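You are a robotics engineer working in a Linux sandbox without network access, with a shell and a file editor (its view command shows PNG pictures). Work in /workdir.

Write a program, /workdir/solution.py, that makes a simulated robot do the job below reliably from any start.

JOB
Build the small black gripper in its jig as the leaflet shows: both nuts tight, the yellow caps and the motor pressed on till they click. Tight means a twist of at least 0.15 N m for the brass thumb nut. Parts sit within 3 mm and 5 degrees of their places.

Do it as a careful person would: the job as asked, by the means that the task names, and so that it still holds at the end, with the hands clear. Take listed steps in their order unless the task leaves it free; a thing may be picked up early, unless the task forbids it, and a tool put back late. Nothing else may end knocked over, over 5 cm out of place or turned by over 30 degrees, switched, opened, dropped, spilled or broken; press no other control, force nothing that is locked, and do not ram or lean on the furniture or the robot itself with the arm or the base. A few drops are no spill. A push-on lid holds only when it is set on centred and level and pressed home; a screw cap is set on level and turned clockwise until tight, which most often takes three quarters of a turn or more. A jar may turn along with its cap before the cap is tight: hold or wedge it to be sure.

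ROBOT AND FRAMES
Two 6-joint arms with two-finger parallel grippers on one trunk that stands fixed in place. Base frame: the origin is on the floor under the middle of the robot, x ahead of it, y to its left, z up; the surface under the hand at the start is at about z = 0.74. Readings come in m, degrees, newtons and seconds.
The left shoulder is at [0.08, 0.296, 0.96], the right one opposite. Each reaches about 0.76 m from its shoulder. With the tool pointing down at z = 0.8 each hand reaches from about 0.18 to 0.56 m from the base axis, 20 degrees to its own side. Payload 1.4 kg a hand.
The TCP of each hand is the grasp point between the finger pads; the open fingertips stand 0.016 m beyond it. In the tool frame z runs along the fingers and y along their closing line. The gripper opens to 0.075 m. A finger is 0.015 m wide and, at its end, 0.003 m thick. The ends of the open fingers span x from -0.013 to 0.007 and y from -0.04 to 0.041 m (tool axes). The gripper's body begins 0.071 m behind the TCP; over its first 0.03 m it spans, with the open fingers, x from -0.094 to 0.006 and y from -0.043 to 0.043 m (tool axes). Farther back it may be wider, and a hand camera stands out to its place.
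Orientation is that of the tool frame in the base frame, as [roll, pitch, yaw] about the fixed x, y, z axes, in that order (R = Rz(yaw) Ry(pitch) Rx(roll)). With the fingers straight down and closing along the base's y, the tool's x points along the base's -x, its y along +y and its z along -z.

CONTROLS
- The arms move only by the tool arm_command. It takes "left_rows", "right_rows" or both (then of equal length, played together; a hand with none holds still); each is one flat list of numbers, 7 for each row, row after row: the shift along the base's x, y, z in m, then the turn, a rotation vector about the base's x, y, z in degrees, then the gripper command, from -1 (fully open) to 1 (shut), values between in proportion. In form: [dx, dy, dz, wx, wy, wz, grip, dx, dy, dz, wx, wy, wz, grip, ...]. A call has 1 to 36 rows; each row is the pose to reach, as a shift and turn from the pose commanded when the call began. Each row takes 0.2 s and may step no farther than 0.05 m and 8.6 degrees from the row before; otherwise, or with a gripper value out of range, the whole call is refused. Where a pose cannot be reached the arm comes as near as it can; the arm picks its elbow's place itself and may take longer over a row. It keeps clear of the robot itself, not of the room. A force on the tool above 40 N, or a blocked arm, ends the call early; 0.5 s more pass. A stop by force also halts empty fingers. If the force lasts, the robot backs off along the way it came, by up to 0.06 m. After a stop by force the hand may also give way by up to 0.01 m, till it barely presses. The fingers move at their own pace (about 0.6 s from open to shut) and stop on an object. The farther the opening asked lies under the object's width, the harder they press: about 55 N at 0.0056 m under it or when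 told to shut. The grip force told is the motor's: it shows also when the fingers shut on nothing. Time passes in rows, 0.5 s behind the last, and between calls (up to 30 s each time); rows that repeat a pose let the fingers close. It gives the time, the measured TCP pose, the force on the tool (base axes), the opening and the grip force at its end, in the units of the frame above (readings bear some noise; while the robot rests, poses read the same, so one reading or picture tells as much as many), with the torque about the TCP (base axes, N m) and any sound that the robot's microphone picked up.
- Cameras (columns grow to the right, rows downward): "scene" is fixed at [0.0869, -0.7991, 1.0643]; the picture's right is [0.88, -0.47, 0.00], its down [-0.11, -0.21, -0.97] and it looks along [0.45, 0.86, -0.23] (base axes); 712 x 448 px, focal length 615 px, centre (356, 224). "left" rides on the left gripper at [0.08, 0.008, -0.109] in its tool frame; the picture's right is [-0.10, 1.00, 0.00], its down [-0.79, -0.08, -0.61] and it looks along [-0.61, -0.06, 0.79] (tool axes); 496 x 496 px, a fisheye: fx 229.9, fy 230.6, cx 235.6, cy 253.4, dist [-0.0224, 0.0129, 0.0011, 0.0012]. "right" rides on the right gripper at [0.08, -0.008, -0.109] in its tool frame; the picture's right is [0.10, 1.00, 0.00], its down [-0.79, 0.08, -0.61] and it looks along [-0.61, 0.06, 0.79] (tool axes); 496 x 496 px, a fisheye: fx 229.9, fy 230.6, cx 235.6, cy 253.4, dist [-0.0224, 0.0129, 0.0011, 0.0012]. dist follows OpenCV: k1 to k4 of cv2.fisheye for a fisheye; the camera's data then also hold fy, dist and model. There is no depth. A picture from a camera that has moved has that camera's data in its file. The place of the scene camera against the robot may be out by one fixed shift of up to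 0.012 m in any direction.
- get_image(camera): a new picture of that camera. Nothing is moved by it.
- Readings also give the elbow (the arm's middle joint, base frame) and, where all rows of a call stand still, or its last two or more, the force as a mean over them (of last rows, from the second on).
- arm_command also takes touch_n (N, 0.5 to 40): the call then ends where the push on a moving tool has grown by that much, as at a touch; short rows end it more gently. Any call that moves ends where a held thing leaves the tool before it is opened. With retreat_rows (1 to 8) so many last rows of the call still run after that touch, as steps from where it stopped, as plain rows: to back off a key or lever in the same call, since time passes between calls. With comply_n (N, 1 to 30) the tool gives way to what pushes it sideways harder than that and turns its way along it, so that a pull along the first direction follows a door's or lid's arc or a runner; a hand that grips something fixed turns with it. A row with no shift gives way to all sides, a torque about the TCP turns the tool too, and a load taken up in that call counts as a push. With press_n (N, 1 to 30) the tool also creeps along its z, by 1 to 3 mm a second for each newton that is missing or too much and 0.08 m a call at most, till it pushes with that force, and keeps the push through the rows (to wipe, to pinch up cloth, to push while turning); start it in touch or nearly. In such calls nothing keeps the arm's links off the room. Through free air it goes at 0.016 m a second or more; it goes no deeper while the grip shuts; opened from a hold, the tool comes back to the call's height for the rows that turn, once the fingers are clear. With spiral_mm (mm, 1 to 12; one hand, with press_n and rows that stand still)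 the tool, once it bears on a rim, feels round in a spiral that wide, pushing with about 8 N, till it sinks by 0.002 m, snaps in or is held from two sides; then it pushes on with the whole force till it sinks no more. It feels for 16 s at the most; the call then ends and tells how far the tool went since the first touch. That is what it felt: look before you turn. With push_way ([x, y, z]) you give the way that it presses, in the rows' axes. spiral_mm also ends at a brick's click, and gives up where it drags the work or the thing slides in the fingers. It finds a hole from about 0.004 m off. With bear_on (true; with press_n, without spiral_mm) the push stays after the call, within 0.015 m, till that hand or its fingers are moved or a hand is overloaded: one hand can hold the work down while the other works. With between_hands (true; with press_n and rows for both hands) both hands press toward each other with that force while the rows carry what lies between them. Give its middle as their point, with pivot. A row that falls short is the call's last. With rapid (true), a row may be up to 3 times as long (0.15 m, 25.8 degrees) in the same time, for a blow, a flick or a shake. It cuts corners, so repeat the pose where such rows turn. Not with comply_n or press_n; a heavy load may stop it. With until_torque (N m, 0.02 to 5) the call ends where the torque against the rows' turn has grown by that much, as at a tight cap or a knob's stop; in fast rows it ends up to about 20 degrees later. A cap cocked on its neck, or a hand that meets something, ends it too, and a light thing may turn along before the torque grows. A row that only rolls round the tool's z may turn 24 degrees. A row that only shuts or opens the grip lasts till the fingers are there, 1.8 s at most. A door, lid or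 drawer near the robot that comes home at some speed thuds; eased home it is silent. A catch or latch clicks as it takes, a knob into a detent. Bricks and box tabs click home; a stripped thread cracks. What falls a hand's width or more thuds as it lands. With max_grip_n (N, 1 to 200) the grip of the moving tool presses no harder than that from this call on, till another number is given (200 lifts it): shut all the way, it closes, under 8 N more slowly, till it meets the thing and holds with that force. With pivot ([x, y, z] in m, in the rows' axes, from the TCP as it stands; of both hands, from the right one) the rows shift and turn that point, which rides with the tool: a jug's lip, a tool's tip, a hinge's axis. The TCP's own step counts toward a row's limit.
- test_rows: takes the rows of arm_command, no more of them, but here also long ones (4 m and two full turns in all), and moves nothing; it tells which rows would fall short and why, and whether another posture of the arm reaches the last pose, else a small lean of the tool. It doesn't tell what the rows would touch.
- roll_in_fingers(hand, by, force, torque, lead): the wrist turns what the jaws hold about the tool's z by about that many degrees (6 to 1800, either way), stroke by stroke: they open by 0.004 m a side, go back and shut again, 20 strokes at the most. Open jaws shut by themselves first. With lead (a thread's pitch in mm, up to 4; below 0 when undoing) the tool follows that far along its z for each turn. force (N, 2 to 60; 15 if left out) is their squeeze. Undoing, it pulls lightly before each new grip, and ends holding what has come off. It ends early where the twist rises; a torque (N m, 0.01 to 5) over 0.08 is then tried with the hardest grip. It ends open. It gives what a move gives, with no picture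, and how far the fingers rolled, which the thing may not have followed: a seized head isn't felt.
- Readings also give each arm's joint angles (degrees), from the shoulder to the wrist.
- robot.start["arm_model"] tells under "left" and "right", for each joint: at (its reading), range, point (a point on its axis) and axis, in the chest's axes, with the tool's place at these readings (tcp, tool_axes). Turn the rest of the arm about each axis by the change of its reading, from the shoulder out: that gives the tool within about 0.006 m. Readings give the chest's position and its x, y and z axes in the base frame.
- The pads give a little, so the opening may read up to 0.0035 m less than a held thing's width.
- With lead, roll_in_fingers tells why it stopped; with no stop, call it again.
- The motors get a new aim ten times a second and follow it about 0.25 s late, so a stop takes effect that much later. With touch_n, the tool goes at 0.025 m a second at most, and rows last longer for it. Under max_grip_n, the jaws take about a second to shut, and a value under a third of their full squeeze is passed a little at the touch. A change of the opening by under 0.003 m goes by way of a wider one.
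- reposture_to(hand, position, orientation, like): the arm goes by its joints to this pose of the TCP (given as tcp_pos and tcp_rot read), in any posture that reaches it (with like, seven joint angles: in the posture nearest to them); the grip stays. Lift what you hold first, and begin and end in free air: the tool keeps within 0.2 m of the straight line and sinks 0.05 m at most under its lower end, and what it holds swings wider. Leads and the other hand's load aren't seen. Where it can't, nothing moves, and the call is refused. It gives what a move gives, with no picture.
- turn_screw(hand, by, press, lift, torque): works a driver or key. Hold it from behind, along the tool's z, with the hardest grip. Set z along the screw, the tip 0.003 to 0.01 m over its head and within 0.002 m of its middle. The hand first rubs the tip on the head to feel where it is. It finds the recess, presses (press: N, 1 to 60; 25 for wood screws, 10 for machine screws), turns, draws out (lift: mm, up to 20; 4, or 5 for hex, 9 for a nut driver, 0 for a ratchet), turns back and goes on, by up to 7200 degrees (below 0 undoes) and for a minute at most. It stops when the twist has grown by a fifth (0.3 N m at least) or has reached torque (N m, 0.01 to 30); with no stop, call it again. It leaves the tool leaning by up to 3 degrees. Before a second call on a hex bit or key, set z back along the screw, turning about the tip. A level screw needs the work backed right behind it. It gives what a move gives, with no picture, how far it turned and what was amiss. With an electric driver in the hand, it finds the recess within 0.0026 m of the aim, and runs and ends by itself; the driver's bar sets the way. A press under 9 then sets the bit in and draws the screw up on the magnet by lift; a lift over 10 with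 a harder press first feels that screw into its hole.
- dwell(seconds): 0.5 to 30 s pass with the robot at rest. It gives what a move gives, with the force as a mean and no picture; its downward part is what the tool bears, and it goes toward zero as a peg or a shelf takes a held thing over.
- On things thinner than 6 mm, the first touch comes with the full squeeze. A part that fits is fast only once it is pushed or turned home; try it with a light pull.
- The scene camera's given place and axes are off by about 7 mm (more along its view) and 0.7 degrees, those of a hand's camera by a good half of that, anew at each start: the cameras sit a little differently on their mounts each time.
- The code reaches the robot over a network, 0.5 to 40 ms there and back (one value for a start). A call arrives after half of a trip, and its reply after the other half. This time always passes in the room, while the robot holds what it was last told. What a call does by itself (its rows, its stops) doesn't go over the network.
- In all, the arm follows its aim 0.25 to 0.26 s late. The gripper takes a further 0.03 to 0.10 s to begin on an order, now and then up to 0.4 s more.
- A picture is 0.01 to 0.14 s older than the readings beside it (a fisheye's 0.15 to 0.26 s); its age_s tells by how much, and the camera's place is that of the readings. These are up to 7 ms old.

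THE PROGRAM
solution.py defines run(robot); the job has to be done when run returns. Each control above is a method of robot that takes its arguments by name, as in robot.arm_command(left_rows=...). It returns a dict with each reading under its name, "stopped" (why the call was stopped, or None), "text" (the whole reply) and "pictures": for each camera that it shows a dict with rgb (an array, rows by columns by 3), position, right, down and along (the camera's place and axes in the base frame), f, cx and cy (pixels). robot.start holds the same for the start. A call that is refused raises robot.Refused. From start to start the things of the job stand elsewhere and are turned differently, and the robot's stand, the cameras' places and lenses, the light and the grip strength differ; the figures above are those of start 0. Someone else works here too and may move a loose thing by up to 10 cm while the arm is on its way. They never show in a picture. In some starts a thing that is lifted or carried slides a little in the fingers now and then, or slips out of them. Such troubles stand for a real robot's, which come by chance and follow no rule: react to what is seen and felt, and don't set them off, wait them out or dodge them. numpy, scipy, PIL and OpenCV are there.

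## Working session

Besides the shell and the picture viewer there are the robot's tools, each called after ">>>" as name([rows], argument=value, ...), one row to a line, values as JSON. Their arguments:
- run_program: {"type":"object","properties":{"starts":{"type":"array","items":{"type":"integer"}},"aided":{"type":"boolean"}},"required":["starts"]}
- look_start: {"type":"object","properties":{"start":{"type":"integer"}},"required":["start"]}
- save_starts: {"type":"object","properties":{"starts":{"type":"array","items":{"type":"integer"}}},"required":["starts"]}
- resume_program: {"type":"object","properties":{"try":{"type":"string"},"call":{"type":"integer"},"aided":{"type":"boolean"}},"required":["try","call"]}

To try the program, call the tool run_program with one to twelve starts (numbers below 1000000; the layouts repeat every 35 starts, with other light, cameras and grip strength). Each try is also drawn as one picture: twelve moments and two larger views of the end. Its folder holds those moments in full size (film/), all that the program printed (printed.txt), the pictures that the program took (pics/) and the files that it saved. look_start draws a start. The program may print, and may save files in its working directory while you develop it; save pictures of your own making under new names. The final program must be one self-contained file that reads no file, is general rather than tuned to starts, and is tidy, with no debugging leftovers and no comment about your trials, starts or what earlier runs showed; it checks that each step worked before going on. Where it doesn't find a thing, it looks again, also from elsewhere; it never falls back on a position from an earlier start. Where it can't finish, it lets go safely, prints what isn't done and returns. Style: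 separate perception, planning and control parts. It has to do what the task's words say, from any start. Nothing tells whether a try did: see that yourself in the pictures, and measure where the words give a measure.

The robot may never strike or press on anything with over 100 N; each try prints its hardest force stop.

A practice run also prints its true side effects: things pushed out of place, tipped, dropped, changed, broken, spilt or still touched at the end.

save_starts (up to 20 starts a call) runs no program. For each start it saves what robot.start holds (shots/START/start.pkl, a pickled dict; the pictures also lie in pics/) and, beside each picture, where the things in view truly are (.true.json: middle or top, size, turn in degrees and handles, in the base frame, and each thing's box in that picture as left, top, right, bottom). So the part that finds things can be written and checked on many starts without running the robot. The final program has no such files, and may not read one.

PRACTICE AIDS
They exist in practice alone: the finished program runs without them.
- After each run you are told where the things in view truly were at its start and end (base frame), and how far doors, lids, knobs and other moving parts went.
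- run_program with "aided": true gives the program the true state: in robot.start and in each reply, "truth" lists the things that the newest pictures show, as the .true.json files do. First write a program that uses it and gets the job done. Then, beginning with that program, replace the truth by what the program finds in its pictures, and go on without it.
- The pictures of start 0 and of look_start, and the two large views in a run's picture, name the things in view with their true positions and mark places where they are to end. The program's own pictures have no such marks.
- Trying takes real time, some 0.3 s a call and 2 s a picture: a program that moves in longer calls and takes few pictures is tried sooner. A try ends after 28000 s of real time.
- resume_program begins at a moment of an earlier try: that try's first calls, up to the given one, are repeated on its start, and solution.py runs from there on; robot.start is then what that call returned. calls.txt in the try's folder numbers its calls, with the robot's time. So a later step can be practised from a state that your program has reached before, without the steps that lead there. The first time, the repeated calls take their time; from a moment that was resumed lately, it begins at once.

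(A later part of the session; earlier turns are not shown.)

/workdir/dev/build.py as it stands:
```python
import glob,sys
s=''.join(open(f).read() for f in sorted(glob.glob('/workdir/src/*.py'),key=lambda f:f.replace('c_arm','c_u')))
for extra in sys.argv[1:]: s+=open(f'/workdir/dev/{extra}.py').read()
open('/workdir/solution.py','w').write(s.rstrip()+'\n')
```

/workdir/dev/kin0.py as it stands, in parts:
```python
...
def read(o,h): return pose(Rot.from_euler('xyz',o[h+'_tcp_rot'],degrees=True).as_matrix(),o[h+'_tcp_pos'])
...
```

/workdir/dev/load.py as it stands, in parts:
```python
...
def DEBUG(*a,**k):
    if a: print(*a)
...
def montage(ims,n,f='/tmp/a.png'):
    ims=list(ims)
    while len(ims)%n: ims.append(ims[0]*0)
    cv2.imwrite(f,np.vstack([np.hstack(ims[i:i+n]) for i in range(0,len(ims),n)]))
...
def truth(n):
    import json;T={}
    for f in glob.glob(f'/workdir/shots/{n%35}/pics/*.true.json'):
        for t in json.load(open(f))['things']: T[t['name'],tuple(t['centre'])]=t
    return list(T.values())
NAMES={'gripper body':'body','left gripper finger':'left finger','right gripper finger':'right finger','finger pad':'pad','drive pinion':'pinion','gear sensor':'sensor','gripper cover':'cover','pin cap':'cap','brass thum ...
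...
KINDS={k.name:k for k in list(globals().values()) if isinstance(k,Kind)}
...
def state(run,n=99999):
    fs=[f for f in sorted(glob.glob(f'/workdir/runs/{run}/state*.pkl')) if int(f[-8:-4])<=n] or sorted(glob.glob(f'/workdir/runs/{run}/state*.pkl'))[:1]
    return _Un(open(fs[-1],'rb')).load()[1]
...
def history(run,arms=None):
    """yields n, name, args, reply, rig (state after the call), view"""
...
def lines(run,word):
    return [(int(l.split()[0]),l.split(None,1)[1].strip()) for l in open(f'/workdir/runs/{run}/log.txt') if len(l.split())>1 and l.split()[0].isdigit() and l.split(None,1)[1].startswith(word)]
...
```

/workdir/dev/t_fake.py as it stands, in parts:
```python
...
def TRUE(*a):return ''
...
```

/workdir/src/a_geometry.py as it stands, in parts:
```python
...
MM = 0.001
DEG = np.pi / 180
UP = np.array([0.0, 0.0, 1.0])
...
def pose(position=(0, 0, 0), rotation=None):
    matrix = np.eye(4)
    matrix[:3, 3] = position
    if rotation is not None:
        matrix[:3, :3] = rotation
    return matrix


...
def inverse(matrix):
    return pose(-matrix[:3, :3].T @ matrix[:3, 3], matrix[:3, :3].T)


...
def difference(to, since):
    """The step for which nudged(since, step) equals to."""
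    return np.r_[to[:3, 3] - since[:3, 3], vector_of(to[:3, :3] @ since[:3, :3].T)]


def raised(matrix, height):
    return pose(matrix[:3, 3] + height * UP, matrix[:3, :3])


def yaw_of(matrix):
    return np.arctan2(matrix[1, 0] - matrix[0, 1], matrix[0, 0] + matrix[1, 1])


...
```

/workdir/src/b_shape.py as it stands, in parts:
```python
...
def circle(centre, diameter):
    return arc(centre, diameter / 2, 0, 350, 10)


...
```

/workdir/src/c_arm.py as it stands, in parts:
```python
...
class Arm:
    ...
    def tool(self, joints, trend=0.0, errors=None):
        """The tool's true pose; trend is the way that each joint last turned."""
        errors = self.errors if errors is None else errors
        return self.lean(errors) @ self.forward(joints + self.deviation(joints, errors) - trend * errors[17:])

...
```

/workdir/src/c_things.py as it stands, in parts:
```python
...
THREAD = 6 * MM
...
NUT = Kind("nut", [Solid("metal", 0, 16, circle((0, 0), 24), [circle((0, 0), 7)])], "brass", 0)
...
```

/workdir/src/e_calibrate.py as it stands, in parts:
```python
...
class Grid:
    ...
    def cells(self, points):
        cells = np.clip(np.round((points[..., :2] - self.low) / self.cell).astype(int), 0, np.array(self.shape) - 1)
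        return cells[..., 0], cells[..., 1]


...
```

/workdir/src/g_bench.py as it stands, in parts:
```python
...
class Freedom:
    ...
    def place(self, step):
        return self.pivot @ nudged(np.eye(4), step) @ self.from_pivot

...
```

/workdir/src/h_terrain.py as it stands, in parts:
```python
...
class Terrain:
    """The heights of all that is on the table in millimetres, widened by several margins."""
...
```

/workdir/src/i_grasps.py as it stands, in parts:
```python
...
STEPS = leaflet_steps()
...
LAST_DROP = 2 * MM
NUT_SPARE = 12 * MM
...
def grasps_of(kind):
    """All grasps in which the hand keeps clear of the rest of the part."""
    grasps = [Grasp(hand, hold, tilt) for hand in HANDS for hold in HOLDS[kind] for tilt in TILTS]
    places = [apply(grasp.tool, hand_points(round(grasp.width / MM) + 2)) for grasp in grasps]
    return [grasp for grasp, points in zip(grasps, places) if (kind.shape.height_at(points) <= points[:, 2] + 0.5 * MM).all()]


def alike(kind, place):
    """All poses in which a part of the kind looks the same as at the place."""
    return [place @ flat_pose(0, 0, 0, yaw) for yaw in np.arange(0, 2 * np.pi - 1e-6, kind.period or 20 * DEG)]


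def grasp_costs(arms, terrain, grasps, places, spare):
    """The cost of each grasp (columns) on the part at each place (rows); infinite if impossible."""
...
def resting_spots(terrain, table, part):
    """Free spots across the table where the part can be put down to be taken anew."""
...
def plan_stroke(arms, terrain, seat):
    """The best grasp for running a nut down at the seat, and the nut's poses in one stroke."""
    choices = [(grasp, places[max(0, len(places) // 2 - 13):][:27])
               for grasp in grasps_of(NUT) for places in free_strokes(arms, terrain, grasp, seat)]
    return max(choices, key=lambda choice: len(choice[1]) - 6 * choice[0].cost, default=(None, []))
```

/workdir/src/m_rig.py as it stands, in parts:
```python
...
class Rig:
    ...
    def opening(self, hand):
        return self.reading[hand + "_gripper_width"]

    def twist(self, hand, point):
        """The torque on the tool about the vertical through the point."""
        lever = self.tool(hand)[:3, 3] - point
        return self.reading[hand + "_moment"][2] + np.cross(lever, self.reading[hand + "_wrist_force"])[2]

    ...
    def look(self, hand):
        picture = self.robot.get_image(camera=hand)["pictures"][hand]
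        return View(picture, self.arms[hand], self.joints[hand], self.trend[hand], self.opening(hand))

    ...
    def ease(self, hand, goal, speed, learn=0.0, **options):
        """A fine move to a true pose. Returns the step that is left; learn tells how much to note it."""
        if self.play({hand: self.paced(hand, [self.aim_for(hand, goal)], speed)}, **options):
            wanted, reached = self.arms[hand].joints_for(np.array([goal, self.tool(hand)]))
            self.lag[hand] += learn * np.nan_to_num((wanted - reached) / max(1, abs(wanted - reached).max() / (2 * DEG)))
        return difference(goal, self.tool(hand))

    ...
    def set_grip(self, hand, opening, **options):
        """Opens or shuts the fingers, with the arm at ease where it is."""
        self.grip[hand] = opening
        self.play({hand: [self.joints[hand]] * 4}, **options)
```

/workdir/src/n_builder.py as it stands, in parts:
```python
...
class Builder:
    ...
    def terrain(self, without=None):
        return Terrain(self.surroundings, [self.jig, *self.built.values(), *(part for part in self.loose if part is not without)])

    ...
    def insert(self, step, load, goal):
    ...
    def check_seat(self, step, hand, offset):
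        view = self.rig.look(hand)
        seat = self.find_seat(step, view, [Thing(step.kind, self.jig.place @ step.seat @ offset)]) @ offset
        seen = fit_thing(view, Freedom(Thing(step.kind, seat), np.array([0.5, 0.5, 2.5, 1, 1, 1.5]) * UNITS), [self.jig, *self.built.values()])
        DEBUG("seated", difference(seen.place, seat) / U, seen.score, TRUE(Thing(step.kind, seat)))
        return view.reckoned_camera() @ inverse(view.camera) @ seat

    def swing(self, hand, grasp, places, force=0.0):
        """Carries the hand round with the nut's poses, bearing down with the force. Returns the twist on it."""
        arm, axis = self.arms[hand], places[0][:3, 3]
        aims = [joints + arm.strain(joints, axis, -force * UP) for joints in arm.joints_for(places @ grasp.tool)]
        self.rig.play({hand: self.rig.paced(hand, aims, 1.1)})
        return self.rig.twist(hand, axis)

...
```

View /workdir/start0/pics/000_scene.png

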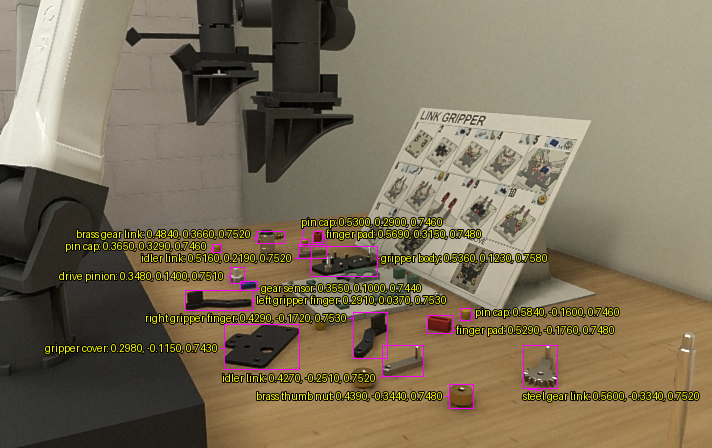

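```bash
cd /workdir; for s in 0 37 42 47 50 52 54; do echo "-- $s"; W=110 dev/st 024_start$s "left nut" | grep "stroke\|turn\|tighten\|t=" | (head -1; tail -5); done; echo; W=110 dev/st 024_start54 "left nut" | grep "stroke\|turn\|tighten\|t=" | cut -c1-80
```

```text
-- 0
513 stroke left 10.00 182
-- 37
594 stroke left 10.00 182
-- 42
606 stroke left 10.00 182
-- 47
561 stroke left 10.00 182
-- 50
872 stroke left 30.00 161
-- 52
589 stroke left 10.00 182
-- 54
765 stroke right 24.00 161

765 stroke right 24.00 161
772 turn .03 23.20 16.60 [-.7 -.7 -2.9 .4 .2 .5]
778 turn .10 21.90 17.40 [-2.1 -.9 -4.5 .2 .6 .4]
784 turn .10 23.00 17.00 [-.9 -1.4 -1.5 .4 .3 .5]
790 turn .08 21.80 16.80 [-1.1 -1.6 -1.6 .2 .5 .3]
796 turn .01 23.00 17.00 [-1.1 -1.2 -2.5 .3 .3 .3]
802 turn .09 21.90 15.80 [-2.8 -2.1 -3.9 0 .7 .3]
808 turn .04 23.00 17.50 [-.2 -.5 -2.0 .4 .2 .5]
814 turn .11 21.80 16.80 [.3 .3 -1.5 .4 -.1 .4]
820 turn -.02 23.00 17.10 [-.8 -1.3 -.4 .3 .5 .4]
826 turn .05 21.80 16.20 [.4 .1 -3.6 .5 .2 .3]
832 turn .05 23.00 16.40 [-.6 -1.4 -2.7 .3 .2 .3]
838 turn .08 21.80 17.00 [2.0 -1.0 -1.3 .5 -.1 .4]
844 turn .07 23.00 15.90 [-1.6 -2.0 -1.1 .3 .8 .4]
850 turn .09 21.60 16.50 [1.6 -1.8 1.2 .3 0 1.2]
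856 turn .06 22.40 19.60 [.7 -1.0 -2.7 .5 .1 .7]
862 turn .04 22.60 19.20 [-.6 -.6 -.6 .3 .2 .3]
868 turn .07 22.60 18.70 [-1.2 -1.1 -1.3 .2 .4 .4]
874 turn .07 22.60 20.10 [-1.0 -1.2 -1.8 .4 .3 .7]
880 turn .09 22.70 19.90 [-.2 -2.9 -.8 .2 .4 .3]
886 turn .06 22.70 20.90 [-1.2 -1.6 -.7 .2 .4 .9]
892 turn .06 22.70 20.30 [-1.7 -1.5 -1.5 .2 .6 .5]
898 turn .06 22.70 21.50 [-1.1 -1.6 -.7 .2 .5 .7]
```

```bash
cd /workdir; cat > /tmp/n.py <<'E'
import sys; sys.path.insert(0,'dev')
from load import *
for run in ['024_start0','024_start42','024_start47','024_start52']:
    L=lines(run,'turn'); st=lines(run,'stroke')[0]; hand=st[1].split()[1]; print(run,st)
    b=state(run); seat=b.jig.place@STEPS['left nut'].seat
    tilt=float(st[1].split()[2]); g=[g for g in grasps_of(NUT) if g.hand==hand and abs(g.tilt/DEG-tilt)<.1][0]
    for n,name,k,o,rig,v in history(run):
        if n>=L[-2][0]-2 and name=='arm_command':
            p=rig.tool(hand)@inverse(g.tool)
            print(n,len(k[hand+'_rows'])//7,'yaw %.0f'%(yaw_of(p)/DEG),(p[:3,3]-seat[:3,3])/MM,'tw %.2f'%rig.twist(hand,seat[:3,3]),'op %.1f'%(rig.opening(hand)/MM),o[hand+'_wrist_force'],o['stopped'])
E
python /tmp/n.py
```

```text
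024_start0 (513, 'stroke left 10.00 182')
579 13 yaw 56 [ 0.67 -3.16 -4.81] tw -0.02 op 35.8 [2.0, -1.2, -0.3] None
580 4 yaw 56 [-0.05 -2.52 -4.69] tw 0.07 op 21.8 [-4.6, 2.6, 0.3] None
581 13 yaw -34 [-0.57  1.96 -4.44] tw 0.07 op 21.8 [4.4, -3.6, -0.4] None
582 13 yaw -125 [ 4.24  3.98 -5.42] tw 0.11 op 21.8 [-4.3, 2.8, 0.6] None
583 4 yaw -125 [ 5.66  2.98 -3.36] tw -0.02 op 35.8 [-1.8, 0.8, -0.2] None
584 13 yaw -36 [-0.18 -3.35 -3.21] tw -0.06 op 35.8 [-2.2, 1.2, 0.3] None
585 13 yaw 56 [ 0.4  -2.78 -5.56] tw 0.01 op 35.8 [-1.2, 1.4, -0.8] None
586 4 yaw 56 [-0.49 -3.32 -3.93] tw -0.01 op 22.0 [-3.5, 2.8, 2.1] None
587 13 yaw -34 [-1.    2.51 -4.14] tw 0.05 op 21.8 [-5.8, 3.8, 0.3] None
588 13 yaw -124 [ 3.34  3.01 -4.61] tw 0.26 op 23.0 [-6.6, 4.0, -0.5] None
589 4 yaw -124 [ 4.99  2.17 -2.66] tw 0.07 op 34.9 [-0.3, 1.1, -0.5] None
590 13 yaw -35 [ 0.28 -4.15 -2.91] tw -0.03 op 34.9 [-1.5, 1.1, 0.0] None
591 13 yaw 56 [-0.66 -2.19 -6.04] tw -0.04 op 34.9 [-0.7, 1.0, -0.2] None
592 4 yaw 56 [-0.23 -2.4  -5.27] tw -0.07 op 23.2 [-5.6, 1.9, 0.3] None
593 13 yaw -35 [ 15.75 -10.06  -3.97] tw 0.03 op 0.0 [-5.7, 4.7, 0.5] stopped in row 13 (left hand): the held thing left the tool; the commanded pose is now the measured one
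024_start42 (606, 'stroke left 10.00 182')
671 13 yaw 70 [-0.84 -1.71 -6.07] tw -0.04 op 35.9 [-0.2, -0.4, -0.3] None
672 4 yaw 70 [-0.46 -2.86 -6.44] tw -0.02 op 21.8 [5.2, -2.5, -0.4] None
673 13 yaw -20 [-1.47  1.8  -7.11] tw 0.03 op 21.8 [-0.6, -0.7, -0.7] None
674 13 yaw -111 [ 2.17  2.93 -7.12] tw 0.05 op 21.8 [4.1, -2.0, -0.8] None
675 4 yaw -111 [ 1.63  3.13 -7.53] tw 0.01 op 35.9 [0.1, -0.4, -0.2] None
676 13 yaw -21 [ 0.31 -2.86 -3.28] tw -0.03 op 35.9 [0.7, 0.5, -0.3] None
677 13 yaw 70 [-0.47 -1.37 -5.88] tw 0.00 op 35.9 [-3.9, 1.9, -0.5] None
678 4 yaw 70 [-0.19 -1.97 -5.91] tw -0.05 op 21.8 [1.5, -0.3, 2.9] None
679 13 yaw -20 [-0.02  1.83 -5.62] tw 0.10 op 21.8 [0.1, -1.6, 2.3] None
680 13 yaw -111 [ 2.42  1.12 -6.02] tw 0.09 op 22.9 [-1.6, 0.0, 0.7] None
681 4 yaw -111 [ 2.54  1.33 -6.51] tw -0.02 op 35.9 [0.4, -0.1, 1.1] None
682 13 yaw -21 [-0.26 -2.97 -4.23] tw -0.03 op 35.9 [6.1, -1.9, -0.5] None
683 13 yaw 70 [-0.94 -1.95 -5.96] tw -0.06 op 35.9 [-1.2, -0.1, 0.4] None
684 4 yaw 70 [-0.66 -2.96 -6.46] tw 0.00 op 22.9 [-4.9, 2.3, 0.4] None
685 13 yaw -20 [18.87 -4.69 -3.76] tw -0.02 op 0.0 [4.7, -2.3, -1.4] stopped in row 13 (left hand): the held thing left the tool; the commanded pose is now the measured one
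024_start47 (561, 'stroke left 10.00 182')
632 13 yaw 62 [ 1.13 -0.91 -3.22] tw -0.00 op 35.9 [-0.7, 0.7, 0.1] None
633 4 yaw 62 [ 1.31 -0.11 -1.34] tw 0.04 op 21.6 [4.8, -2.8, 1.1] None
634 13 yaw -27 [ 1.01  0.77 -2.81] tw 0.05 op 21.6 [-5.8, 3.1, 1.3] None
635 13 yaw -117 [ 1.62  1.06 -2.91] tw 0.18 op 21.6 [-3.3, 0.8, 1.0] None
636 4 yaw -117 [ 3.45  0.04 -0.96] tw 0.03 op 35.6 [-0.5, 0.0, 0.4] None
637 13 yaw -29 [ 0.36 -1.55 -3.05] tw -0.02 op 35.6 [0.3, -0.7, 0.2] None
638 13 yaw 62 [ 1.2  -1.27 -5.17] tw -0.05 op 35.6 [-0.4, 0.1, -0.4] None
639 4 yaw 62 [ 0.63 -0.95 -3.49] tw -0.06 op 21.8 [-6.4, 3.5, 0.5] None
640 13 yaw -28 [15.19 -6.72 -2.02] tw -0.01 op 6.5 [5.8, -3.3, 1.7] None
641 13 yaw -28 [18.05 -8.54 -1.71] tw -0.06 op 0.0 [-0.7, -0.1, -0.2] stopped in row 1 (left hand): the held thing left the tool; the commanded pose is now the measured one
024_start52 (589, 'stroke left 10.00 182')
655 13 yaw 62 [ 0.01 -0.18 -7.8 ] tw 0.03 op 36.0 [-0.6, -0.3, 0.1] None
656 4 yaw 62 [ 0.55 -0.13 -8.11] tw -0.04 op 22.0 [1.1, 0.1, 0.5] None
657 13 yaw -28 [ 0.67  1.07 -8.44] tw -0.01 op 22.0 [2.8, -1.8, -0.6] None
658 13 yaw -119 [ 1.33  0.53 -8.32] tw -0.02 op 22.0 [-0.8, 0.0, -0.8] None
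659 4 yaw -119 [ 1.59  0.57 -9.16] tw 0.01 op 35.6 [-0.2, -0.1, -0.4] None
660 13 yaw -29 [ 0.22 -1.17 -3.65] tw -0.04 op 35.6 [2.3, -1.4, -0.7] None
661 13 yaw 62 [ 0.55 -0.95 -7.09] tw -0.02 op 35.6 [5.6, -3.1, 0.3] None
662 4 yaw 62 [-0.04 -0.77 -9.48] tw -0.02 op 22.0 [-8.5, 3.7, -0.4] None
663 13 yaw -28 [ 1.31  3.36 -8.64] tw 0.05 op 22.0 [7.0, -4.3, -0.9] None
664 13 yaw -118 [ 3.14  2.12 -9.6 ] tw 0.17 op 22.7 [1.5, -1.1, -0.4] None
665 4 yaw -118 [  3.03   2.75 -10.38] tw 0.03 op 35.6 [-0.6, 0.3, 0.3] None
666 13 yaw -29 [-0.49 -0.55 -5.22] tw 0.01 op 35.6 [1.0, -0.9, 0.4] None
667 13 yaw 62 [-0.17 -0.18 -7.77] tw -0.02 op 35.6 [0.4, -0.4, -0.5] None
668 4 yaw 61 [ 1.23 -0.62 -8.89] tw 0.01 op 22.7 [7.1, -3.1, 0.0] None
669 13 yaw -28 [19.05 -9.27 -4.59] tw 0.03 op 0.0 [-0.1, -0.1, 0.0] stopped in row 13 (left hand): the held thing left the tool; the commanded pose is now the measured one
```

```bash
cd /workdir; cat dev/x2.py; cat dev/t_plan.py; cat dev/t_fake.py; cat dev/mkset.py
```

```text
def strokes(b, seat, hands=HANDS):
    out = []
    yaws = np.arange(-200, 201, 5) * DEG
    for g in grasps_of(NUT):
        if g.hand not in hands: continue
        places = [flat_pose(*seat[:3, 3], y) for y in yaws]
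        ok = np.isfinite(grasp_costs(b.arms, b.terrain(), [g], places, 12 * MM)[:, 0])
        lab, n = ndimage.label(ok)
        if n:
            k = np.argmax(np.bincount(lab)[1:]) + 1
            out.append((g, yaws[lab == k].max(), yaws[lab == k].min()))
    return out
def nut(b, seat):
    b.rig.look('right'); T = _rec.last['truth']
    t = min([t for t in T if 'nut' in t['name']], key=lambda t: length(t['centre'] - seat[:3, 3])); c = [t for t in T if 'cover' in t['name']][0]
    return np.array(t['centre']) / MM, t['yaw'], t['tilt'], 'cover', np.array(c['centre']) / MM, c['yaw'], c['tilt']
def experiment(b, label, load, goal):
    rig = b.rig; hand = load.hand; arm = b.arms[hand]; step = STEPS[label]; b.loose.remove(load.part)
    S = strokes(b, goal)
    ([(g.hand[0], round(g.tilt / DEG), round(a / DEG), round(c / DEG)) for g, a, c in S], yaw_of(goal) / DEG)
    g, first, last = [s for s in S if s[0].hand == hand and abs(s[0].tilt - load.grasp.tilt) < 0.01][0]
    def sweep_(y0, y1, h, force, step=5, **k):
        ys = np.linspace(y0, y1, int(abs(y1 - y0) / (step * DEG)) + 2)[1:]
        tools = np.array([load.tool_for(flat_pose(*goal[:3, 3], y), h) for y in ys])
        js = arm.joints_for(tools)
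        js = np.array([j + (-force * UP) @ arm.levers(j, goal[:3, 3])[:, :3].T / JOINT_STIFFNESS for j in js])
        rig.play({hand: js}, **k)
        F = rig.force(hand); M = np.array(rig.reading[hand + '_moment']) + np.cross(rig.tool(hand)[:3, 3] - goal[:3, 3], F)
        return b.gap(load, flat_pose(*goal[:3, 3], y1)) / U, 'F', F, 'M', M[2]
    g, first, last = [s for s in S if s[0].hand == hand and abs(s[0].tilt - 35 * DEG) < 0.01][0]
    load = Load(load.part, g, inverse(g.tool))
    rig.set_grip(hand, 0.0, max_grip_n=20)
    DEBUG('shut', rig.opening(hand) / MM, rig.reading[hand + '_grasp_force'], *nut(b, goal))
    h = b.gap(load, goal)[2]
    r = sweep_(first - 10 * DEG, last + 10 * DEG, h, 1.0, 7, until_torque=0.1)
    DEBUG(*r, *nut(b, goal))
    rig.set_grip(hand, 0.036)
    y = yaw_of(rig.tool(hand) @ load.reckoned)
    sweep_(y, 40 * DEG, 0.002, 0, 7)
    rig.set_grip(hand, 0.0, max_grip_n=200)
    DEBUG('shut', rig.opening(hand) / MM, rig.reading[hand + '_grasp_force'], *nut(b, goal))
    for tq in (0.1, 0.2, 0.3, 0.3, 0.3, 0.4, 0.4, 0.5, 0.5, 0.6, 0.6, 0.8, 0.8, 1.0, 1.0, 1.2, 1.2):
        j = rig.joints[hand]; j = j + arm.levers(j, goal[:3, 3]) @ (0, 0, -1.5, 0, 0, -tq) / JOINT_STIFFNESS
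        rig.play({hand: np.vstack([rig.paced(hand, [j], 0.2), j])})
        F = rig.force(hand); M = np.array(rig.reading[hand + '_moment']) + np.cross(rig.tool(hand)[:3, 3] - goal[:3, 3], F)
        DEBUG(tq, b.gap(load, flat_pose(*goal[:3, 3], 40 * DEG)) / U, F, M[2], *nut(b, goal)[1:])
        if rig.heard: break
    rig.relax(hand); b.let_go(load); b.built[label] = Thing(NUT, b.jig.place @ step.seat); SAVE(b, 'nut')
    b.do_step(STEPS['motor'])
STATE = '/workdir/runs/019_start41/state0720.pkl'
exec(open('/workdir/dev/load.py').read())
import os
for n in map(int,sys.argv[1:]):
    arms,views,jig,P=survey(n)
    tb,h=survey_surroundings(views[:12],Terrain.COARSE,P+[jig]);built=[jig];t=time.time();out=[]
    for st in leaflet_steps():
        seat=jig.place@st.seat;txt=''
        for k in range(4):
            opts=[(*plan_transfer(arms,Terrain(h,built+[q for q in P if q is not p]),tb,p,seat),p) for p in P if p.kind is st.kind]
            c,tr,p=min(opts,key=lambda o:o[0])
            if not np.isfinite(c): txt+='XXX';break
            g=tr.grasp;txt+='%s%d/%d%s'%(g.hand[0].upper(),round(g.width/MM),round(g.tilt/DEG),'' if tr.final else '>');p.place=tr.goal
            if k==0:c0=c
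            if tr.final: break
        p.place=seat;P.remove(p);built.append(p);out.append('%s %s(%.0f)'%(st.kind.name[:3],txt,c0))
    print(n,'%.0fs'%(time.time()-t),jig.place[:2,3],' '.join(out))
exec(open('/workdir/dev/load.py').read())
n=int(sys.argv[1]);arms,views,jig,P=survey(n)
b=Builder(Fake(0));b.jig,b.loose=jig,P;b.table,b.surroundings=survey_surroundings(views[:12],Terrain.COARSE,P+[jig])
def fit_upright(k,p,*a): return p,1.
def SAVE(*a):pass
def TRUE(*a):return ''
_fw=fit_work;_ft=fit_thing
def fit_work(v,j,bases,o):
    c=v.camera;_fw(v,j,bases,o);v.camera=c;return bases
def fit_thing(v,f,o=()): _ft(v,f,o);return f.thing
_pick=Builder.pick
def pick(s,p,tr):
    s.rig.opening=lambda h:max(s.rig.grip[h],tr.grasp.width if h==tr.grasp.hand else 0);return _pick(s,p,tr)
Builder.pick=pick
Rig.has_heard=lambda s,w:w=='snap'
_c=itertools.count()
Rig.twist=lambda s,h,p:0.5 if next(_c)%30>20 else 0
def DEBUG(*a,**k):
    if a and a[0] in('==','setback','stroke','first'): print(*a[:4],end=' ')
for st in STEPS.values(): b.do_step(st)
print(b.rig.robot.t)
# collects hover / shut / watch / seated views of every final carry, with a reference pose from the truth
exec(open('/workdir/dev/load.py').read())
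import os,re
for run in [os.path.basename(d) for a in sys.argv[1:] for d in sorted(glob.glob(f'/workdir/runs/{a}*'))]:
    marks={n:l for w in('hover','shut','watch','seated') for n,l in lines(run,w)};heads=lines(run,'==');out=[]
    for n,name,k,o,rig,v in history(run):
        if v is not None and n in marks:
            h=[l for m,l in heads if m<n][-1];m=re.match(r'== (.*) (left|right) ([\d.]+) (-?[\d.]+) (\w+)',h)
            v.rgb=v.rgb.copy()
            out.append(dict(run=run,n=n,what=marks[n].split()[0],label=m[1],hand=v.arm.hand,width=float(m[3]),tilt=float(m[4]),view=v,tool=rig.tool(v.arm.hand),truth=o['truth'],line=marks[n]))
    pickle.dump(out,open(f'/tmp/set_{run}.pkl','wb'));print(run,len(out),end='; ')
```

```bash
cd /workdir; cp -r src old/src_024; grep SAVED runs/024_start36/log.txt | tail -2; cat > dev/x2.py <<'E'
def experiment(b):
    rig = b.rig; step = STEPS['left nut']; nut = b.built.pop('left nut'); halfway = pose(-THREAD / 2 * UP)
    grasp, places = plan_stroke(b.arms, b.terrain(), b.jig.place @ step.seat @ halfway)
    hand, middle = grasp.hand, len(places) // 2
    places[:, :3, 3] = (b.check_seat(step, hand, np.eye(4)) @ halfway)[:3, 3]
    rig.grip[hand] = grasp.opening(NUT_SPARE)
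    for height, speed in ((0.025, 0.3), (0, 0.12)):
        rig.ease(hand, raised(places[middle] @ grasp.tool, height), speed)
    b.swing(hand, grasp, places[middle::-1]); rig.set_grip(hand, 0.0, max_grip_n=200)
    for p in places[1:]:
        tw = b.swing(hand, grasp, p[None], 1.0); rig.look(hand)
        DEBUG('tw', tw, rig.opening(hand) / MM, difference(rig.tool(hand) @ inverse(grasp.tool), p) / U, TRUE(nut), TRUE(b.built['cover']))
        if rig.heard: break
E
python dev/build.py x2 harness
```

```text
539 SAVED cover t=908
665 SAVED left nut t=1185
```

>>> resume_program(try="024_start36", call=665, aided=true)

```text
start 36: the program ran to its end; ended at 1218 s after 48 calls; force stops 0; side effects: none; picture: runs/025_start36/film.png
truly, at the start (base frame, m): gripper body middle [0.429, 0.178, 0.757], turned -89.0 degrees; brass gear link middle [0.353, 0.04, 0.752], turned -56.0 degrees; idler link middle [0.543, 0.133, 0.752], turned 121.0 degrees; left gripper finger middle [0.625, 0.186, 0.753], turned 169.0 degrees; finger pad middle [0.491, 0.291, 0.748], turned 34.0 degrees; steel gear link middle [0.342, -0.191, 0.752], turned 155.0 degrees; idler link middle [0.334, -0.435, 0.752], turned 91.0 degrees; right gripper finger middle [0.541, -0.442, 0.753], turned 151.0 degrees; finger pad middle [0.525, -0.246, 0.748], turned 47.0 degrees; drive pinion middle [0.235, 0.437, 0.751], turned 161.0 degrees; gear sensor middle [0.591, 0.34, 0.744], turned 37.0 degrees; gripper cover middle [0.257, -0.298, 0.743], turned -172.0 degrees; pin cap middle [0.349, 0.331, 0.746], turned 60.0 degrees; pin cap middle [0.543, 0.292, 0.746], turned 39.0 degrees; brass thumb nut middle [0.432, -0.182, 0.748], turned 58.0 degrees; pin cap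 middle [0.457, -0.375, 0.746], turned 79.0 degrees
truly, at the end (base frame, m): gripper body middle [0.466, -0.014, 0.767], turned -90.0 degrees; brass gear link middle [0.489, 0.014, 0.77], turned 50.0 degrees; idler link middle [0.517, -0.038, 0.77], turned -49.0 degrees; left gripper finger middle [0.544, 0.02, 0.779], turned -91.0 degrees; finger pad middle [0.573, 0.005, 0.782], turned 90.0 degrees; steel gear link middle [0.489, -0.042, 0.77], turned -49.0 degrees; idler link middle [0.517, 0.01, 0.77], turned 49.0 degrees; right gripper finger middle [0.544, -0.049, 0.779], turned -91.0 degrees; finger pad middle [0.574, -0.035, 0.782], turned 90.0 degrees; drive pinion middle [0.453, 0.002, 0.769], turned -89.0 degrees; gripper cover middle [0.475, -0.015, 0.77], turned -90.0 degrees; pin cap middle [0.507, -0.062, 0.781], turned -67.0 degrees; pin cap middle [0.53, 0.026, 0.781], turned -31.0 degrees; brass thumb nut middle [0.451, 0.032, 0.781], turned 10.0 degrees; pin cap middle [0.531, -0.054, 0.781], turned 90.0 degrees; pin cap middle [0.506, 0.034, 0.781], turned -116.0 degrees
part slipped out of the fingers")
<run_path>.Dropped: the part slipped out of the fingers

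real 144 cpu 2
```

```bash
cd /workdir; W=150 dev/lg 025_start36
```

```text
665 resumed /workdir/runs/024_start36/state0665.pkl .40
666 seated [0 .2 -7.0 .6 .4 -.1] .67 TRUE [3.6 2.4 -6.0 131.1 0]
672 tw .27 21.40 [-3.1 -4.2 -.8 -.1 0 2.1] TRUE [5.4 1.4 -6.0 127.1 0] TRUE [4.3 1.5 0 -.9 0]
674 tw .43 21.40 [-2.7 -2.8 -.5 -.1 .1 2.9] TRUE [5.4 1.4 -6.0 121.1 0] TRUE [4.3 1.5 0 -.9 0]
676 tw .55 21.40 [-2.8 -2.6 -.5 0 .2 3.7] TRUE [5.4 1.4 -6.0 116.1 0] TRUE [4.3 1.5 0 -.9 0]
678 tw .72 21.70 [-2.9 -2.8 0 -.1 .1 3.9] TRUE [5.4 1.4 -6.0 112.1 0] TRUE [4.3 1.5 0 -.9 0]
680 tw .65 22.30 [-2.0 -.5 -.8 0 .3 3.7] TRUE [5.4 1.4 -6.0 111.1 0] TRUE [4.3 1.5 0 -.9 0]
682 tw .59 22.60 [-1.5 -.6 -.4 .1 .1 4.4] TRUE [5.4 1.4 -6.0 110.1 0] TRUE [4.3 1.5 0 -.9 0]
684 tw .58 22.90 [-.1 0 -.1 0 0 3.5] TRUE [5.4 1.4 -6.0 110.1 0] TRUE [4.3 1.5 0 -.9 0]
686 tw .33 22.30 [-1.2 0 -.5 -.2 .4 2.6] TRUE [5.4 1.4 -6.0 110.1 0] TRUE [4.3 1.5 0 -.9 0]
688 tw .17 21.70 [.3 .7 -.7 0 0 1.4] TRUE [5.4 1.4 -6.0 110.1 0] TRUE [4.3 1.5 0 -.9 0]
690 tw .60 21.10 [1.4 .9 -.4 -.2 -.1 3.3] TRUE [5.4 1.4 -6.0 109.1 0] TRUE [4.3 1.5 0 -.9 0]
692 tw .72 21.40 [1.4 .1 -.6 -.2 -.2 5.5] TRUE [5.4 1.4 -6.0 107.1 0] TRUE [4.3 1.5 0 -.9 0]
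694 tw .76 21.70 [1.4 -.3 -.6 -.4 0 6.2] TRUE [5.4 1.4 -6.0 102.1 0] TRUE [4.3 1.5 0 -.9 0]
696 tw .69 22.30 [.3 -.1 -.6 -.5 .4 5.8] TRUE [5.4 1.4 -6.0 101.1 0] TRUE [4.3 1.5 0 -.9 0]
698 tw .57 22.60 [1.4 -.5 -.4 -.2 .1 4.6] TRUE [5.4 1.4 -6.0 100.1 0] TRUE [4.3 1.5 0 -.9 0]
700 tw .42 22.90 [2.3 -1.6 -.5 -.5 -.1 3.7] TRUE [5.4 1.4 -6.0 100.1 0] TRUE [4.3 1.5 0 -.9 0]
702 tw .08 22.00 [2.4 -2.7 -.1 -.8 -.1 1.7] TRUE [5.4 1.4 -6.0 100.1 0] TRUE [4.3 1.5 0 -.9 0]
704 tw .26 21.40 [3.0 -3.4 -.4 -.9 -.4 2.3] TRUE [5.4 1.4 -6.0 100.1 0] TRUE [4.3 1.5 0 -.9 0]
706 tw .56 21.10 [2.9 -2.0 -.3 -.8 -.2 3.6] TRUE [5.4 1.4 -6.0 100.1 0] TRUE [4.3 1.5 0 -.9 0]
708 tw .68 21.40 [2.2 -3.2 -.6 -.8 -.2 4.8] TRUE [5.4 1.4 -6.0 99.1 0] TRUE [4.3 1.5 0 -.9 0]
710 tw .55 22.00 [2.3 -4.5 -.2 -1.0 -.4 4.1] TRUE [5.4 1.4 -6.0 99.1 0] TRUE [4.3 1.5 0 -.9 0]
712 tw -.02 9.60 [2.1 -12.4 -.5 -2.4 -.6 .3] TRUE [4.4 2.4 -6.0 99.1 0] TRUE [3.3 1.5 0 -.9 0]
713 [t=1218] stopped in row 1 (left hand): the held thing left the tool; the commanded pose is now the measured one
713 Traceback (most recent call last):
```

```bash
cd /workdir; for s in 0 36 37 38 39 42 43 47 50 51 52 54; do W=150 dev/lg 024_start$s | awk -v S=$s '/ == /{h=$0; p=(index($0,"link")>0 && index($0,"True")>0)} p&&/ stir -/{st=$0} p&&/ seated/{split(h,a," "); sub(/.*\[/,"[",st); n=split($0,b,"TRUE"); sub(/.*seated/,"",b[1]); print S,a[1],substr(a[3],1,1) substr(a[4],1,1),substr(a[6],1,1),a[7]+0,a[8]+0,st,b[1],b[2]}'; done
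```

```text
0 88 lg l 13 0 [0 -.9 1.7 -.1 -.1 -.3]  [.5 .3 2.4 -1.4 .5 -1.1] .63   [.5 -.4 .5 -.4 0]
0 111 rg r 13 17 [.4 -.5 1.9 -.5 0 .1]  [.1 0 .9 .4 -.7 .6] .70   [1.6 -.3 .5 1.5 0]
0 138 li r 13 24 [.8 -.3 .8 .1 -.2 0]  [.3 0 0 .5 .7 -1.2] .60   [1.7 -1.2 .5 -.9 0]
0 178 ri l 13 24 [.6 -.1 -.6 0 -.2 -.1]  [-.1 .1 .8 .4 -.2 1.2] .68   [1.7 -.2 .5 2.0 0]
36 68 lg r 13 17 [-.7 -.3 3.2 -.1 -.1 -.3]  [-.2 -.4 .4 0 -.3 -1.0] .60   [3.6 1.0 .5 -1.3 0]
36 95 rg r 13 0 [1.1 .1 .6 -.3 -.5 -.2]  [-.5 .5 -.1 .7 1.2 -.1] .70   [4.1 .9 .5 .1 0]
36 135 li r 13 17 [0 .4 .7 0 .1 0]  [.3 .1 -.4 .9 .1 -1.4] .57   [4.8 1.2 .5 -1.1 0]
36 176 ri l 13 24 [.5 -.4 -.5 -.1 -.2 .1]  [.1 .1 .5 .6 -.8 1.1] .70   [4.9 2.1 .5 1.8 0]
37 68 lg l 13 17 [.4 .9 1.9 .5 .1 -.7]  [-.3 -.3 .5 .2 -.1 -.6] .59   [11.0 3.4 .5 -.8 0]
37 110 rg l 13 24 [-.3 -.4 2.0 0 .1 -.2]  [-.2 -.2 .4 -.1 -.2 .7] .65   [11.4 4.1 .5 1.9 0]
37 137 li l 13 24 [.6 .3 .2 -.1 -.4 0]  [-.1 .2 -.2 .7 .4 .7] .62   [11.0 4.1 .5 1.0 0]
37 176 ri l 13 24 [.6 .5 .2 -.2 -.1 0]  [-.2 -.2 .2 0 .3 .8] .73   [11.4 3.4 .5 1.2 0]
38 70 lg l 34.5 10 [.3 -.5 1.0 .1 -.1 -.2]  [.1 -.3 .7 -.9 -1.7 -.1] .55   [6.3 -2.1 .5 -.5 0]
38 93 rg r 13 0 [0 .5 1.3 0 .4 -.6]  [-.2 .4 0 .6 1.4 .4] .67   [6.9 -2.4 .5 .1 0]
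38 147 li r 13 24 [.2 .2 -.5 0 0 .1]  [.1 .2 0 .1 1.0 -1.5] .54   [7.3 -2.7 .5 -2.2 0]
38 186 ri l 13 24 [0 -.3 -.3 -.2 0 -.1]  [-.1 .1 .5 -.1 0 1.5] .69   [7.2 -2.2 .5 1.4 0]
39 84 lg l 13 10 [-.2 .7 1.7 .2 .1 .1]  [1.6 .1 -1.0 0 -.3 5.3] .36   [-5.7 -3.1 2.5 8.7 3.0]
39 133 rg l 13 10 [.1 -.7 2.8 .1 0 -.2]  [.2 -.4 4.8 5.1 .6 .4] .69   [-3.4 -5.4 4.5 1.0 8.0]
39 160 li l 13 17 [-.4 .3 .2 .1 -.1 -.1]  [.2 .3 -.3 .8 .1 0] .61   [-3.4 -4.2 .5 -.5 0]
39 203 ri l 13 17 [-.1 -.5 .3 -.1 .1 -.1]  [0 -.3 -.3 -.9 .6 .5] .71   [-4.2 -4.3 .5 -.1 0]
42 84 lg l 13 10 [-.6 .5 1.8 .3 .4 0]  [1.3 -.1 -.3 -.2 -1.0 4.2] .29   [-7.0 -9.6 2.5 6.5 3.0]
42 126 rg l 13 10 [-.4 -.5 1.9 -.1 -.1 -.4]  [-.2 .2 1.3 0 .1 0] .64   [-6.2 -11.2 .5 -1.4 0]
42 150 li r 13 35 [0 .7 .7 .2 -.1 -.1]  [-.2 .2 0 -.1 .7 -1.1] .64   [-4.6 -12.1 .5 -3.0 0]
42 197 ri l 13 17 [.1 -.7 -.1 -.1 .2 0]  [0 -.3 -.1 -.6 1.0 1.6] .65   [-5.2 -11.7 .5 -.5 0]
43 80 lg l 13 24 [.9 .8 3.1 .7 -.3 -.4]  [.1 -.3 .6 -.1 -.6 -.6] .68   [-3.5 -1.1 .5 -1.0 0]
43 106 rg l 13 40 [-.5 -.3 1.7 -.2 .2 -.6]  [-.1 -.2 .6 0 .2 0] .66   [-4.5 -.7 .5 0 0]
43 135 li l 13 35 [.5 .4 .8 .1 -.2 -.1]  [-.2 .6 .3 .1 .7 .1] .64   [-3.8 -.2 .5 0 0]
43 182 ri l 13 24 [.1 0 -1.1 -.2 -.3 -.1]  [-.1 -.2 .2 -.5 .3 1.4] .70   [-3.6 -.7 .5 1.9 0]
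47 105 lg l 34.5 17 [.3 .6 .3 .3 -.1 0]  [.1 -.1 .9 -.4 -2.0 -.6] .56   [7.7 -2.0 .5 -1.5 0]
47 145 rg l 13 24 [.7 -.3 1.8 .1 -.1 -.4]  [-.3 .1 .9 0 -.1 .1] .63   [6.4 -2.5 .5 .4 0]
47 172 li r 13 35 [1.1 .3 .1 .5 -.4 .1]  [0 .2 -.1 .1 .7 -.1] .68   [6.7 -2.2 .5 -.3 0]
47 215 ri l 13 30 [-.2 -1.2 -.4 -.2 -.1 -.2]  [.1 0 .4 .6 -.8 1.2] .61   [7.9 -2.3 .5 1.4 0]
50 86 lg r 13 30 [.3 .2 1.7 .2 -.1 0]  [-.4 -.2 1.3 .2 -.4 -.6] .63   [-.2 -1.4 .5 -.9 0]
50 113 rg l 13 40 [-.8 .1 1.5 .2 .5 -.1]  [.5 -.3 -1.6 -1.2 -1.4 1.5] .32   [-2.7 -3.5 2.5 -11.3 3.0]
50 144 li r 13 30 [-.1 .6 .5 0 -.1 0]  [0 -.1 .3 -.7 .3 -1.2] .59   [.9 -2.2 .5 -1.8 0]
50 185 ri l 13 35 [.1 -1.2 0 -.2 0 0]  [-.2 -.3 .2 .1 .7 .1] .68   [0 -2.0 .5 -.2 0]
51 86 lg l 34.5 30 [1.1 -.3 .6 .1 -.1 0]  [.2 -.1 .5 -.5 -.5 -.6] .65   [-6.2 13.8 .5 1.3 0]
51 126 rg l 13 30 [-.2 -1.0 2.1 .1 -.1 -.4]  [-.4 -.5 .4 -.2 .1 1.1] .65   [-4.7 13.5 .5 2.8 0]
51 153 li r 13 35 [.4 .1 .6 .3 0 0]  [-.2 .5 .2 .1 .3 .2] .71   [-6.0 15.9 .5 2.0 0]
51 177 ri l 13 30 [-.2 -.3 .1 0 .1 -.2]  [-.6 -.5 .1 -.2 .6 -.2] .69   [-5.3 14.6 .5 .9 0]
52 68 lg l 13 -10 [.9 -.5 .8 -.1 -.1 .1]  [-.6 -.3 .7 -.6 .9 -1.7] .70   [.7 -2.1 .5 -1.3 0]
52 125 rg l 13 24 [-.4 .5 1.6 0 0 -.2]  [0 .1 .9 0 -.3 .3] .68   [1.7 -1.3 .5 .9 0]
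52 168 li r 13 35 [.7 .7 .5 .3 -.4 .1]  [0 .1 .1 .3 .3 -1.2] .60   [1.5 -1.8 .5 -2.0 0]
52 192 ri r 5.8 35 [.7 -.1 -.8 -.1 0 .1]  [.3 0 .3 1.9 -.4 .8] .59   [1.4 -2.3 .5 .6 0]
54 87 lg r 13 24 [.5 .3 2.8 0 0 -.4]  [-.2 -.4 .9 0 -.1 -.4] .67   [-.8 12.4 .5 1.0 0]
54 114 rg r 13 0 [-.3 -.4 1.1 -.1 .2 -.2]  [-1.1 -1.3 .8 -.6 .9 4.4] .40   [-1.6 10.4 2.5 -8.9 3.0]
54 153 li r 13 24 [-.1 .7 -.7 .3 -.1 .2]  [.1 .4 -.5 1.0 .4 .1] .56   [-.6 12.6 .5 1.9 0]
54 192 ri l 13 40 [.9 -.5 .6 -.2 -.1 .1]  [0 -.5 .1 -.3 0 1.9] .67   [1.6 12.8 .5 2.9 0]
```

```bash
cd /workdir; cat > /tmp/p.py <<'E'
exec(open('/workdir/dev/load.py').read())
ims=[]
for run,label in (('024_start38','right gear cap'),('024_start43','left finger')):
    b=state(run);st=STEPS[label];p=[p for p in b.loose if p.kind is st.kind][0];T=b.terrain(p);G=grasps_of(p.kind)
    seat=b.jig.place@st.seat
    A=grasp_costs(b.arms,T,G,alike(p.kind,p.place),14*MM).min(0);B=grasp_costs(b.arms,T,G,alike(p.kind,raised(seat,LAST_DROP)),6*MM).min(0)
    print(run,p.middle,b.jig.place[:2,3],[(g.hand[0],round(g.width/MM),round(g.tilt/DEG)) for g,c in zip(G,A) if c<99],[(g.hand[0],round(g.width/MM),round(g.tilt/DEG)) for g,c in zip(G,B) if c<99], resting_spots(T,b.table,p))
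    E=Terrain(b.surroundings*0,[]);A=grasp_costs(b.arms,E,G,alike(p.kind,p.place),14*MM).min(0);print('empty',[(g.hand[0],round(g.width/MM),round(g.tilt/DEG)) for g,c in zip(G,A) if c<99])
    im=cv2.applyColorMap((np.sqrt(b.terrain().heights/200.)*255).clip(0,255).astype('u1'),cv2.COLORMAP_VIRIDIS);c=T.GRID.cells(p.middle);cv2.circle(im,(int(c[1]),int(c[0])),20,(0,0,255),2)
    ims.append(cv2.resize(im[::-1,::-1],None,fx=.5,fy=.5))
montage(ims,2)
E
python /tmp/p.py
```

```text
024_start38 [0.21 0.18 0.75] [ 0.47 -0.01] [] [('l', 14, 24), ('l', 14, 30), ('l', 14, 35), ('l', 14, 40), ('l', 14, 45), ('l', 14, 50), ('r', 14, -20), ('r', 14, -10), ('r', 14, 0), ('r', 14, 10), ('r', 14, 17), ('r', 14, 24), ('r', 14, 30), ('r', 14, 35), ('r', 14, 40), ('r', 14, 45), ('r', 14, 50)] [array([0.33, 0.  ]), array([0.38, 0.17]), array([ 0.43, -0.15]), array([0.4 , 0.33]), array([ 0.4 , -0.33])]
empty []
024_start43 [0.68 0.52 0.75] [0.53 0.09] [] [('l', 15, 17), ('l', 15, 24), ('l', 15, 30), ('l', 15, 35), ('l', 15, 40), ('l', 15, 45), ('l', 15, 50), ('l', 14, 24), ('l', 14, 30), ('l', 14, 35), ('l', 14, 40), ('l', 14, 45), ('l', 14, 50), ('l', 6, 30), ('l', 6, 35), ('l', 6, 40), ('l', 6, 45), ('l', 6, 50)] [array([0.32, 0.01]), array([0.38, 0.17]), array([ 0.31, -0.21]), array([0.4 , 0.33]), array([ 0.38, -0.39])]
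empty []
```

View /tmp/a.png

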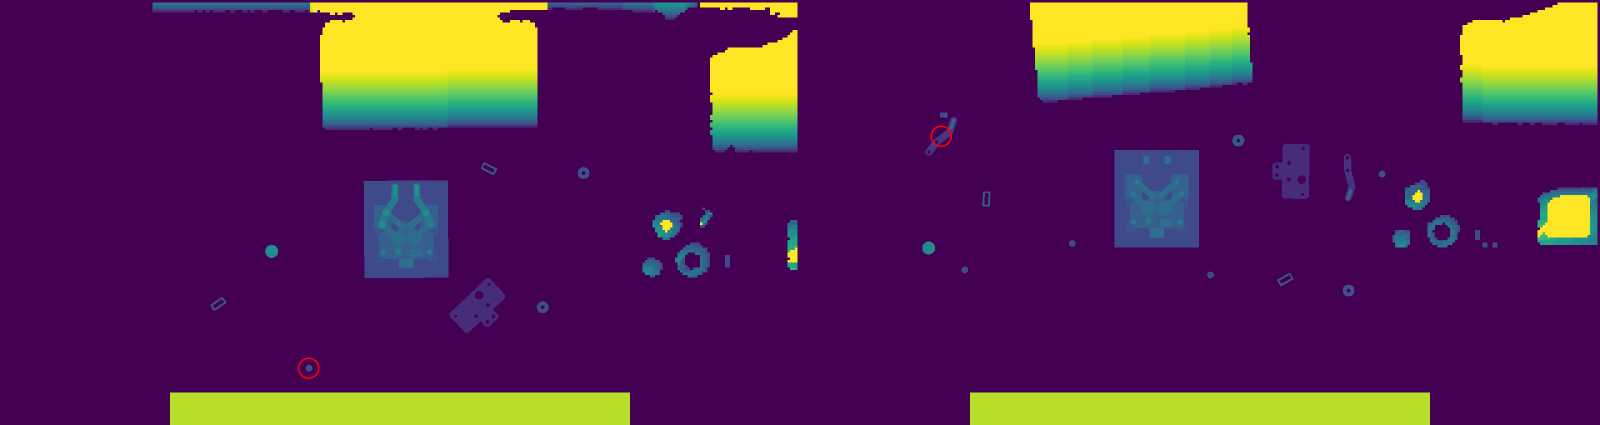

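```bash
cd /workdir; cat > /tmp/p.py <<'E'
exec(open('/workdir/dev/load.py').read())
R=[]
for n in range(20):
    for t in truth(n):
        k=NAMES.get(t['name'],t['name'])
        if k in KINDS and k!='jig':
            x,y=t['centre'][:2];R.append((min(np.hypot(x-.06,y-s*.3) for s in(1,-1)),x,y,k,n))
R.sort();print(len(R));f=lambda L:print([(round(r[0],3),)+r[1:] for r in L])
f(R[:8]);f(R[-12:]);R.sort(key=lambda r:r[1]);f(R[:8]);f(R[-4:]);R.sort(key=lambda r:r[2]);f(R[:3]);f(R[-3:])
E
python /tmp/p.py; for d in runs/024*; do grep -B2 " search" $d/log.txt | grep "search\|hover" | cut -c1-100; done | head -30
```

```text
320
[(np.float64(0.197), 0.257, -0.298, 'cover', 1), (np.float64(0.2), 0.222, 0.182, 'cap', 3), (np.float64(0.203), 0.262, -0.323, 'idler link', 3), (np.float64(0.205), 0.265, 0.31, 'pinion', 11), (np.float64(0.209), 0.262, 0.354, 'cap', 2), (np.float64(0.213), 0.271, -0.269, 'nut', 18), (np.float64(0.219), 0.279, -0.303, 'cap', 10), (np.float64(0.221), 0.278, -0.266, 'right finger', 14)]
[(np.float64(0.629), 0.673, 0.159, 'body', 12), (np.float64(0.629), 0.676, -0.172, 'pad', 15), (np.float64(0.63), 0.66, 0.492, 'left finger', 2), (np.float64(0.637), 0.683, 0.168, 'idler link', 19), (np.float64(0.639), 0.664, -0.09, 'right finger', 12), (np.float64(0.648), 0.671, 0.516, 'left finger', 8), (np.float64(0.651), 0.7, -0.419, 'cap', 15), (np.float64(0.667), 0.681, 0.056, 'nut', 15), (np.float64(0.67), 0.728, 0.346, 'brass gear link', 15), (np.float64(0.679), 0.738, -0.336, 'pad', 13), (np.float64(0.68), 0.732, -0.198, 'steel gear link', 17), (np.float64(0.703), 0.752, -0.177, 'cover', 16)]
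[(np.float64(0.2), 0.222, 0.182, 'cap', 3), (np.float64(0.222), 0.235, 0.437, 'pinion', 1), (np.float64(0.244), 0.243, 0.461, 'brass gear link', 18), (np.float64(0.309), 0.255, -0.06, 'idler link', 7), (np.float64(0.197), 0.257, -0.298, 'cover', 1), (np.float64(0.203), 0.262, -0.323, 'idler link', 3), (np.float64(0.209), 0.262, 0.354, 'cap', 2), (np.float64(0.205), 0.265, 0.31, 'pinion', 11)]
[(np.float64(0.67), 0.728, 0.346, 'brass gear link', 15), (np.float64(0.68), 0.732, -0.198, 'steel gear link', 17), (np.float64(0.679), 0.738, -0.336, 'pad', 13), (np.float64(0.703), 0.752, -0.177, 'cover', 16)]
[(np.float64(0.57), 0.564, -0.567, 'idler link', 9), (np.float64(0.463), 0.473, -0.509, 'pad', 9), (np.float64(0.403), 0.411, -0.498, 'pad', 19)]
[(np.float64(0.56), 0.561, 0.55, 'left finger', 7), (np.float64(0.519), 0.509, 0.561, 'idler link', 5), (np.float64(0.474), 0.45, 0.569, 'idler link', 2)]
283 hover [ 2.2 -2.5 -0.1 -2.6] 0.35
287 search [(array([383.2, 169.0, 749.0]), np.float64(0.5732537834036484))]
496 hover [ 1.1  3.8  0.1 13.4] 0.02
500 search [(array([497.5, -63.4, 745.8]), np.float64(0.47518203768624445))]
143 hover [-2.4  2.5  0.0  1.4] 0.05
147 search [(array([338.2, 195.6, 749.8]), np.float64(0.6562701181347772))]
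113 hover [-5.7 -0.3 -0.1 -3.2] 0.06
117 search [(array([ 521.2, -313.0,  750.6]), np.float64(0.5210514811377455))]
177 hover [ 6.7 -3.6  0.1  7.4] 0.19
181 search [(array([500.6, 220.4, 750.2]), np.float64(0.5807820934087223))]
555 search [(array([313.4,  -6.5, 741.0]), np.float64(0.6193586387922015))]
 58 search [(array([599.1, 274.8, 754.5]), np.float64(0.49627346648428255))]
208 hover [ 3.8 -1.6  0.0  8.7] 0.02
212 search [(array([535.1, -45.0, 742.5]), np.float64(0.5653969543593823))]
228 hover [-4.2  2.7 -0.1  4.1] 0.03
232 search [(array([288.6,  90.4, 748.0]), np.float64(0.5055215332080599))]
106 search [(array([ 706.5, -196.5,  750.6]), np.float64(0.3692703449812369))]
```

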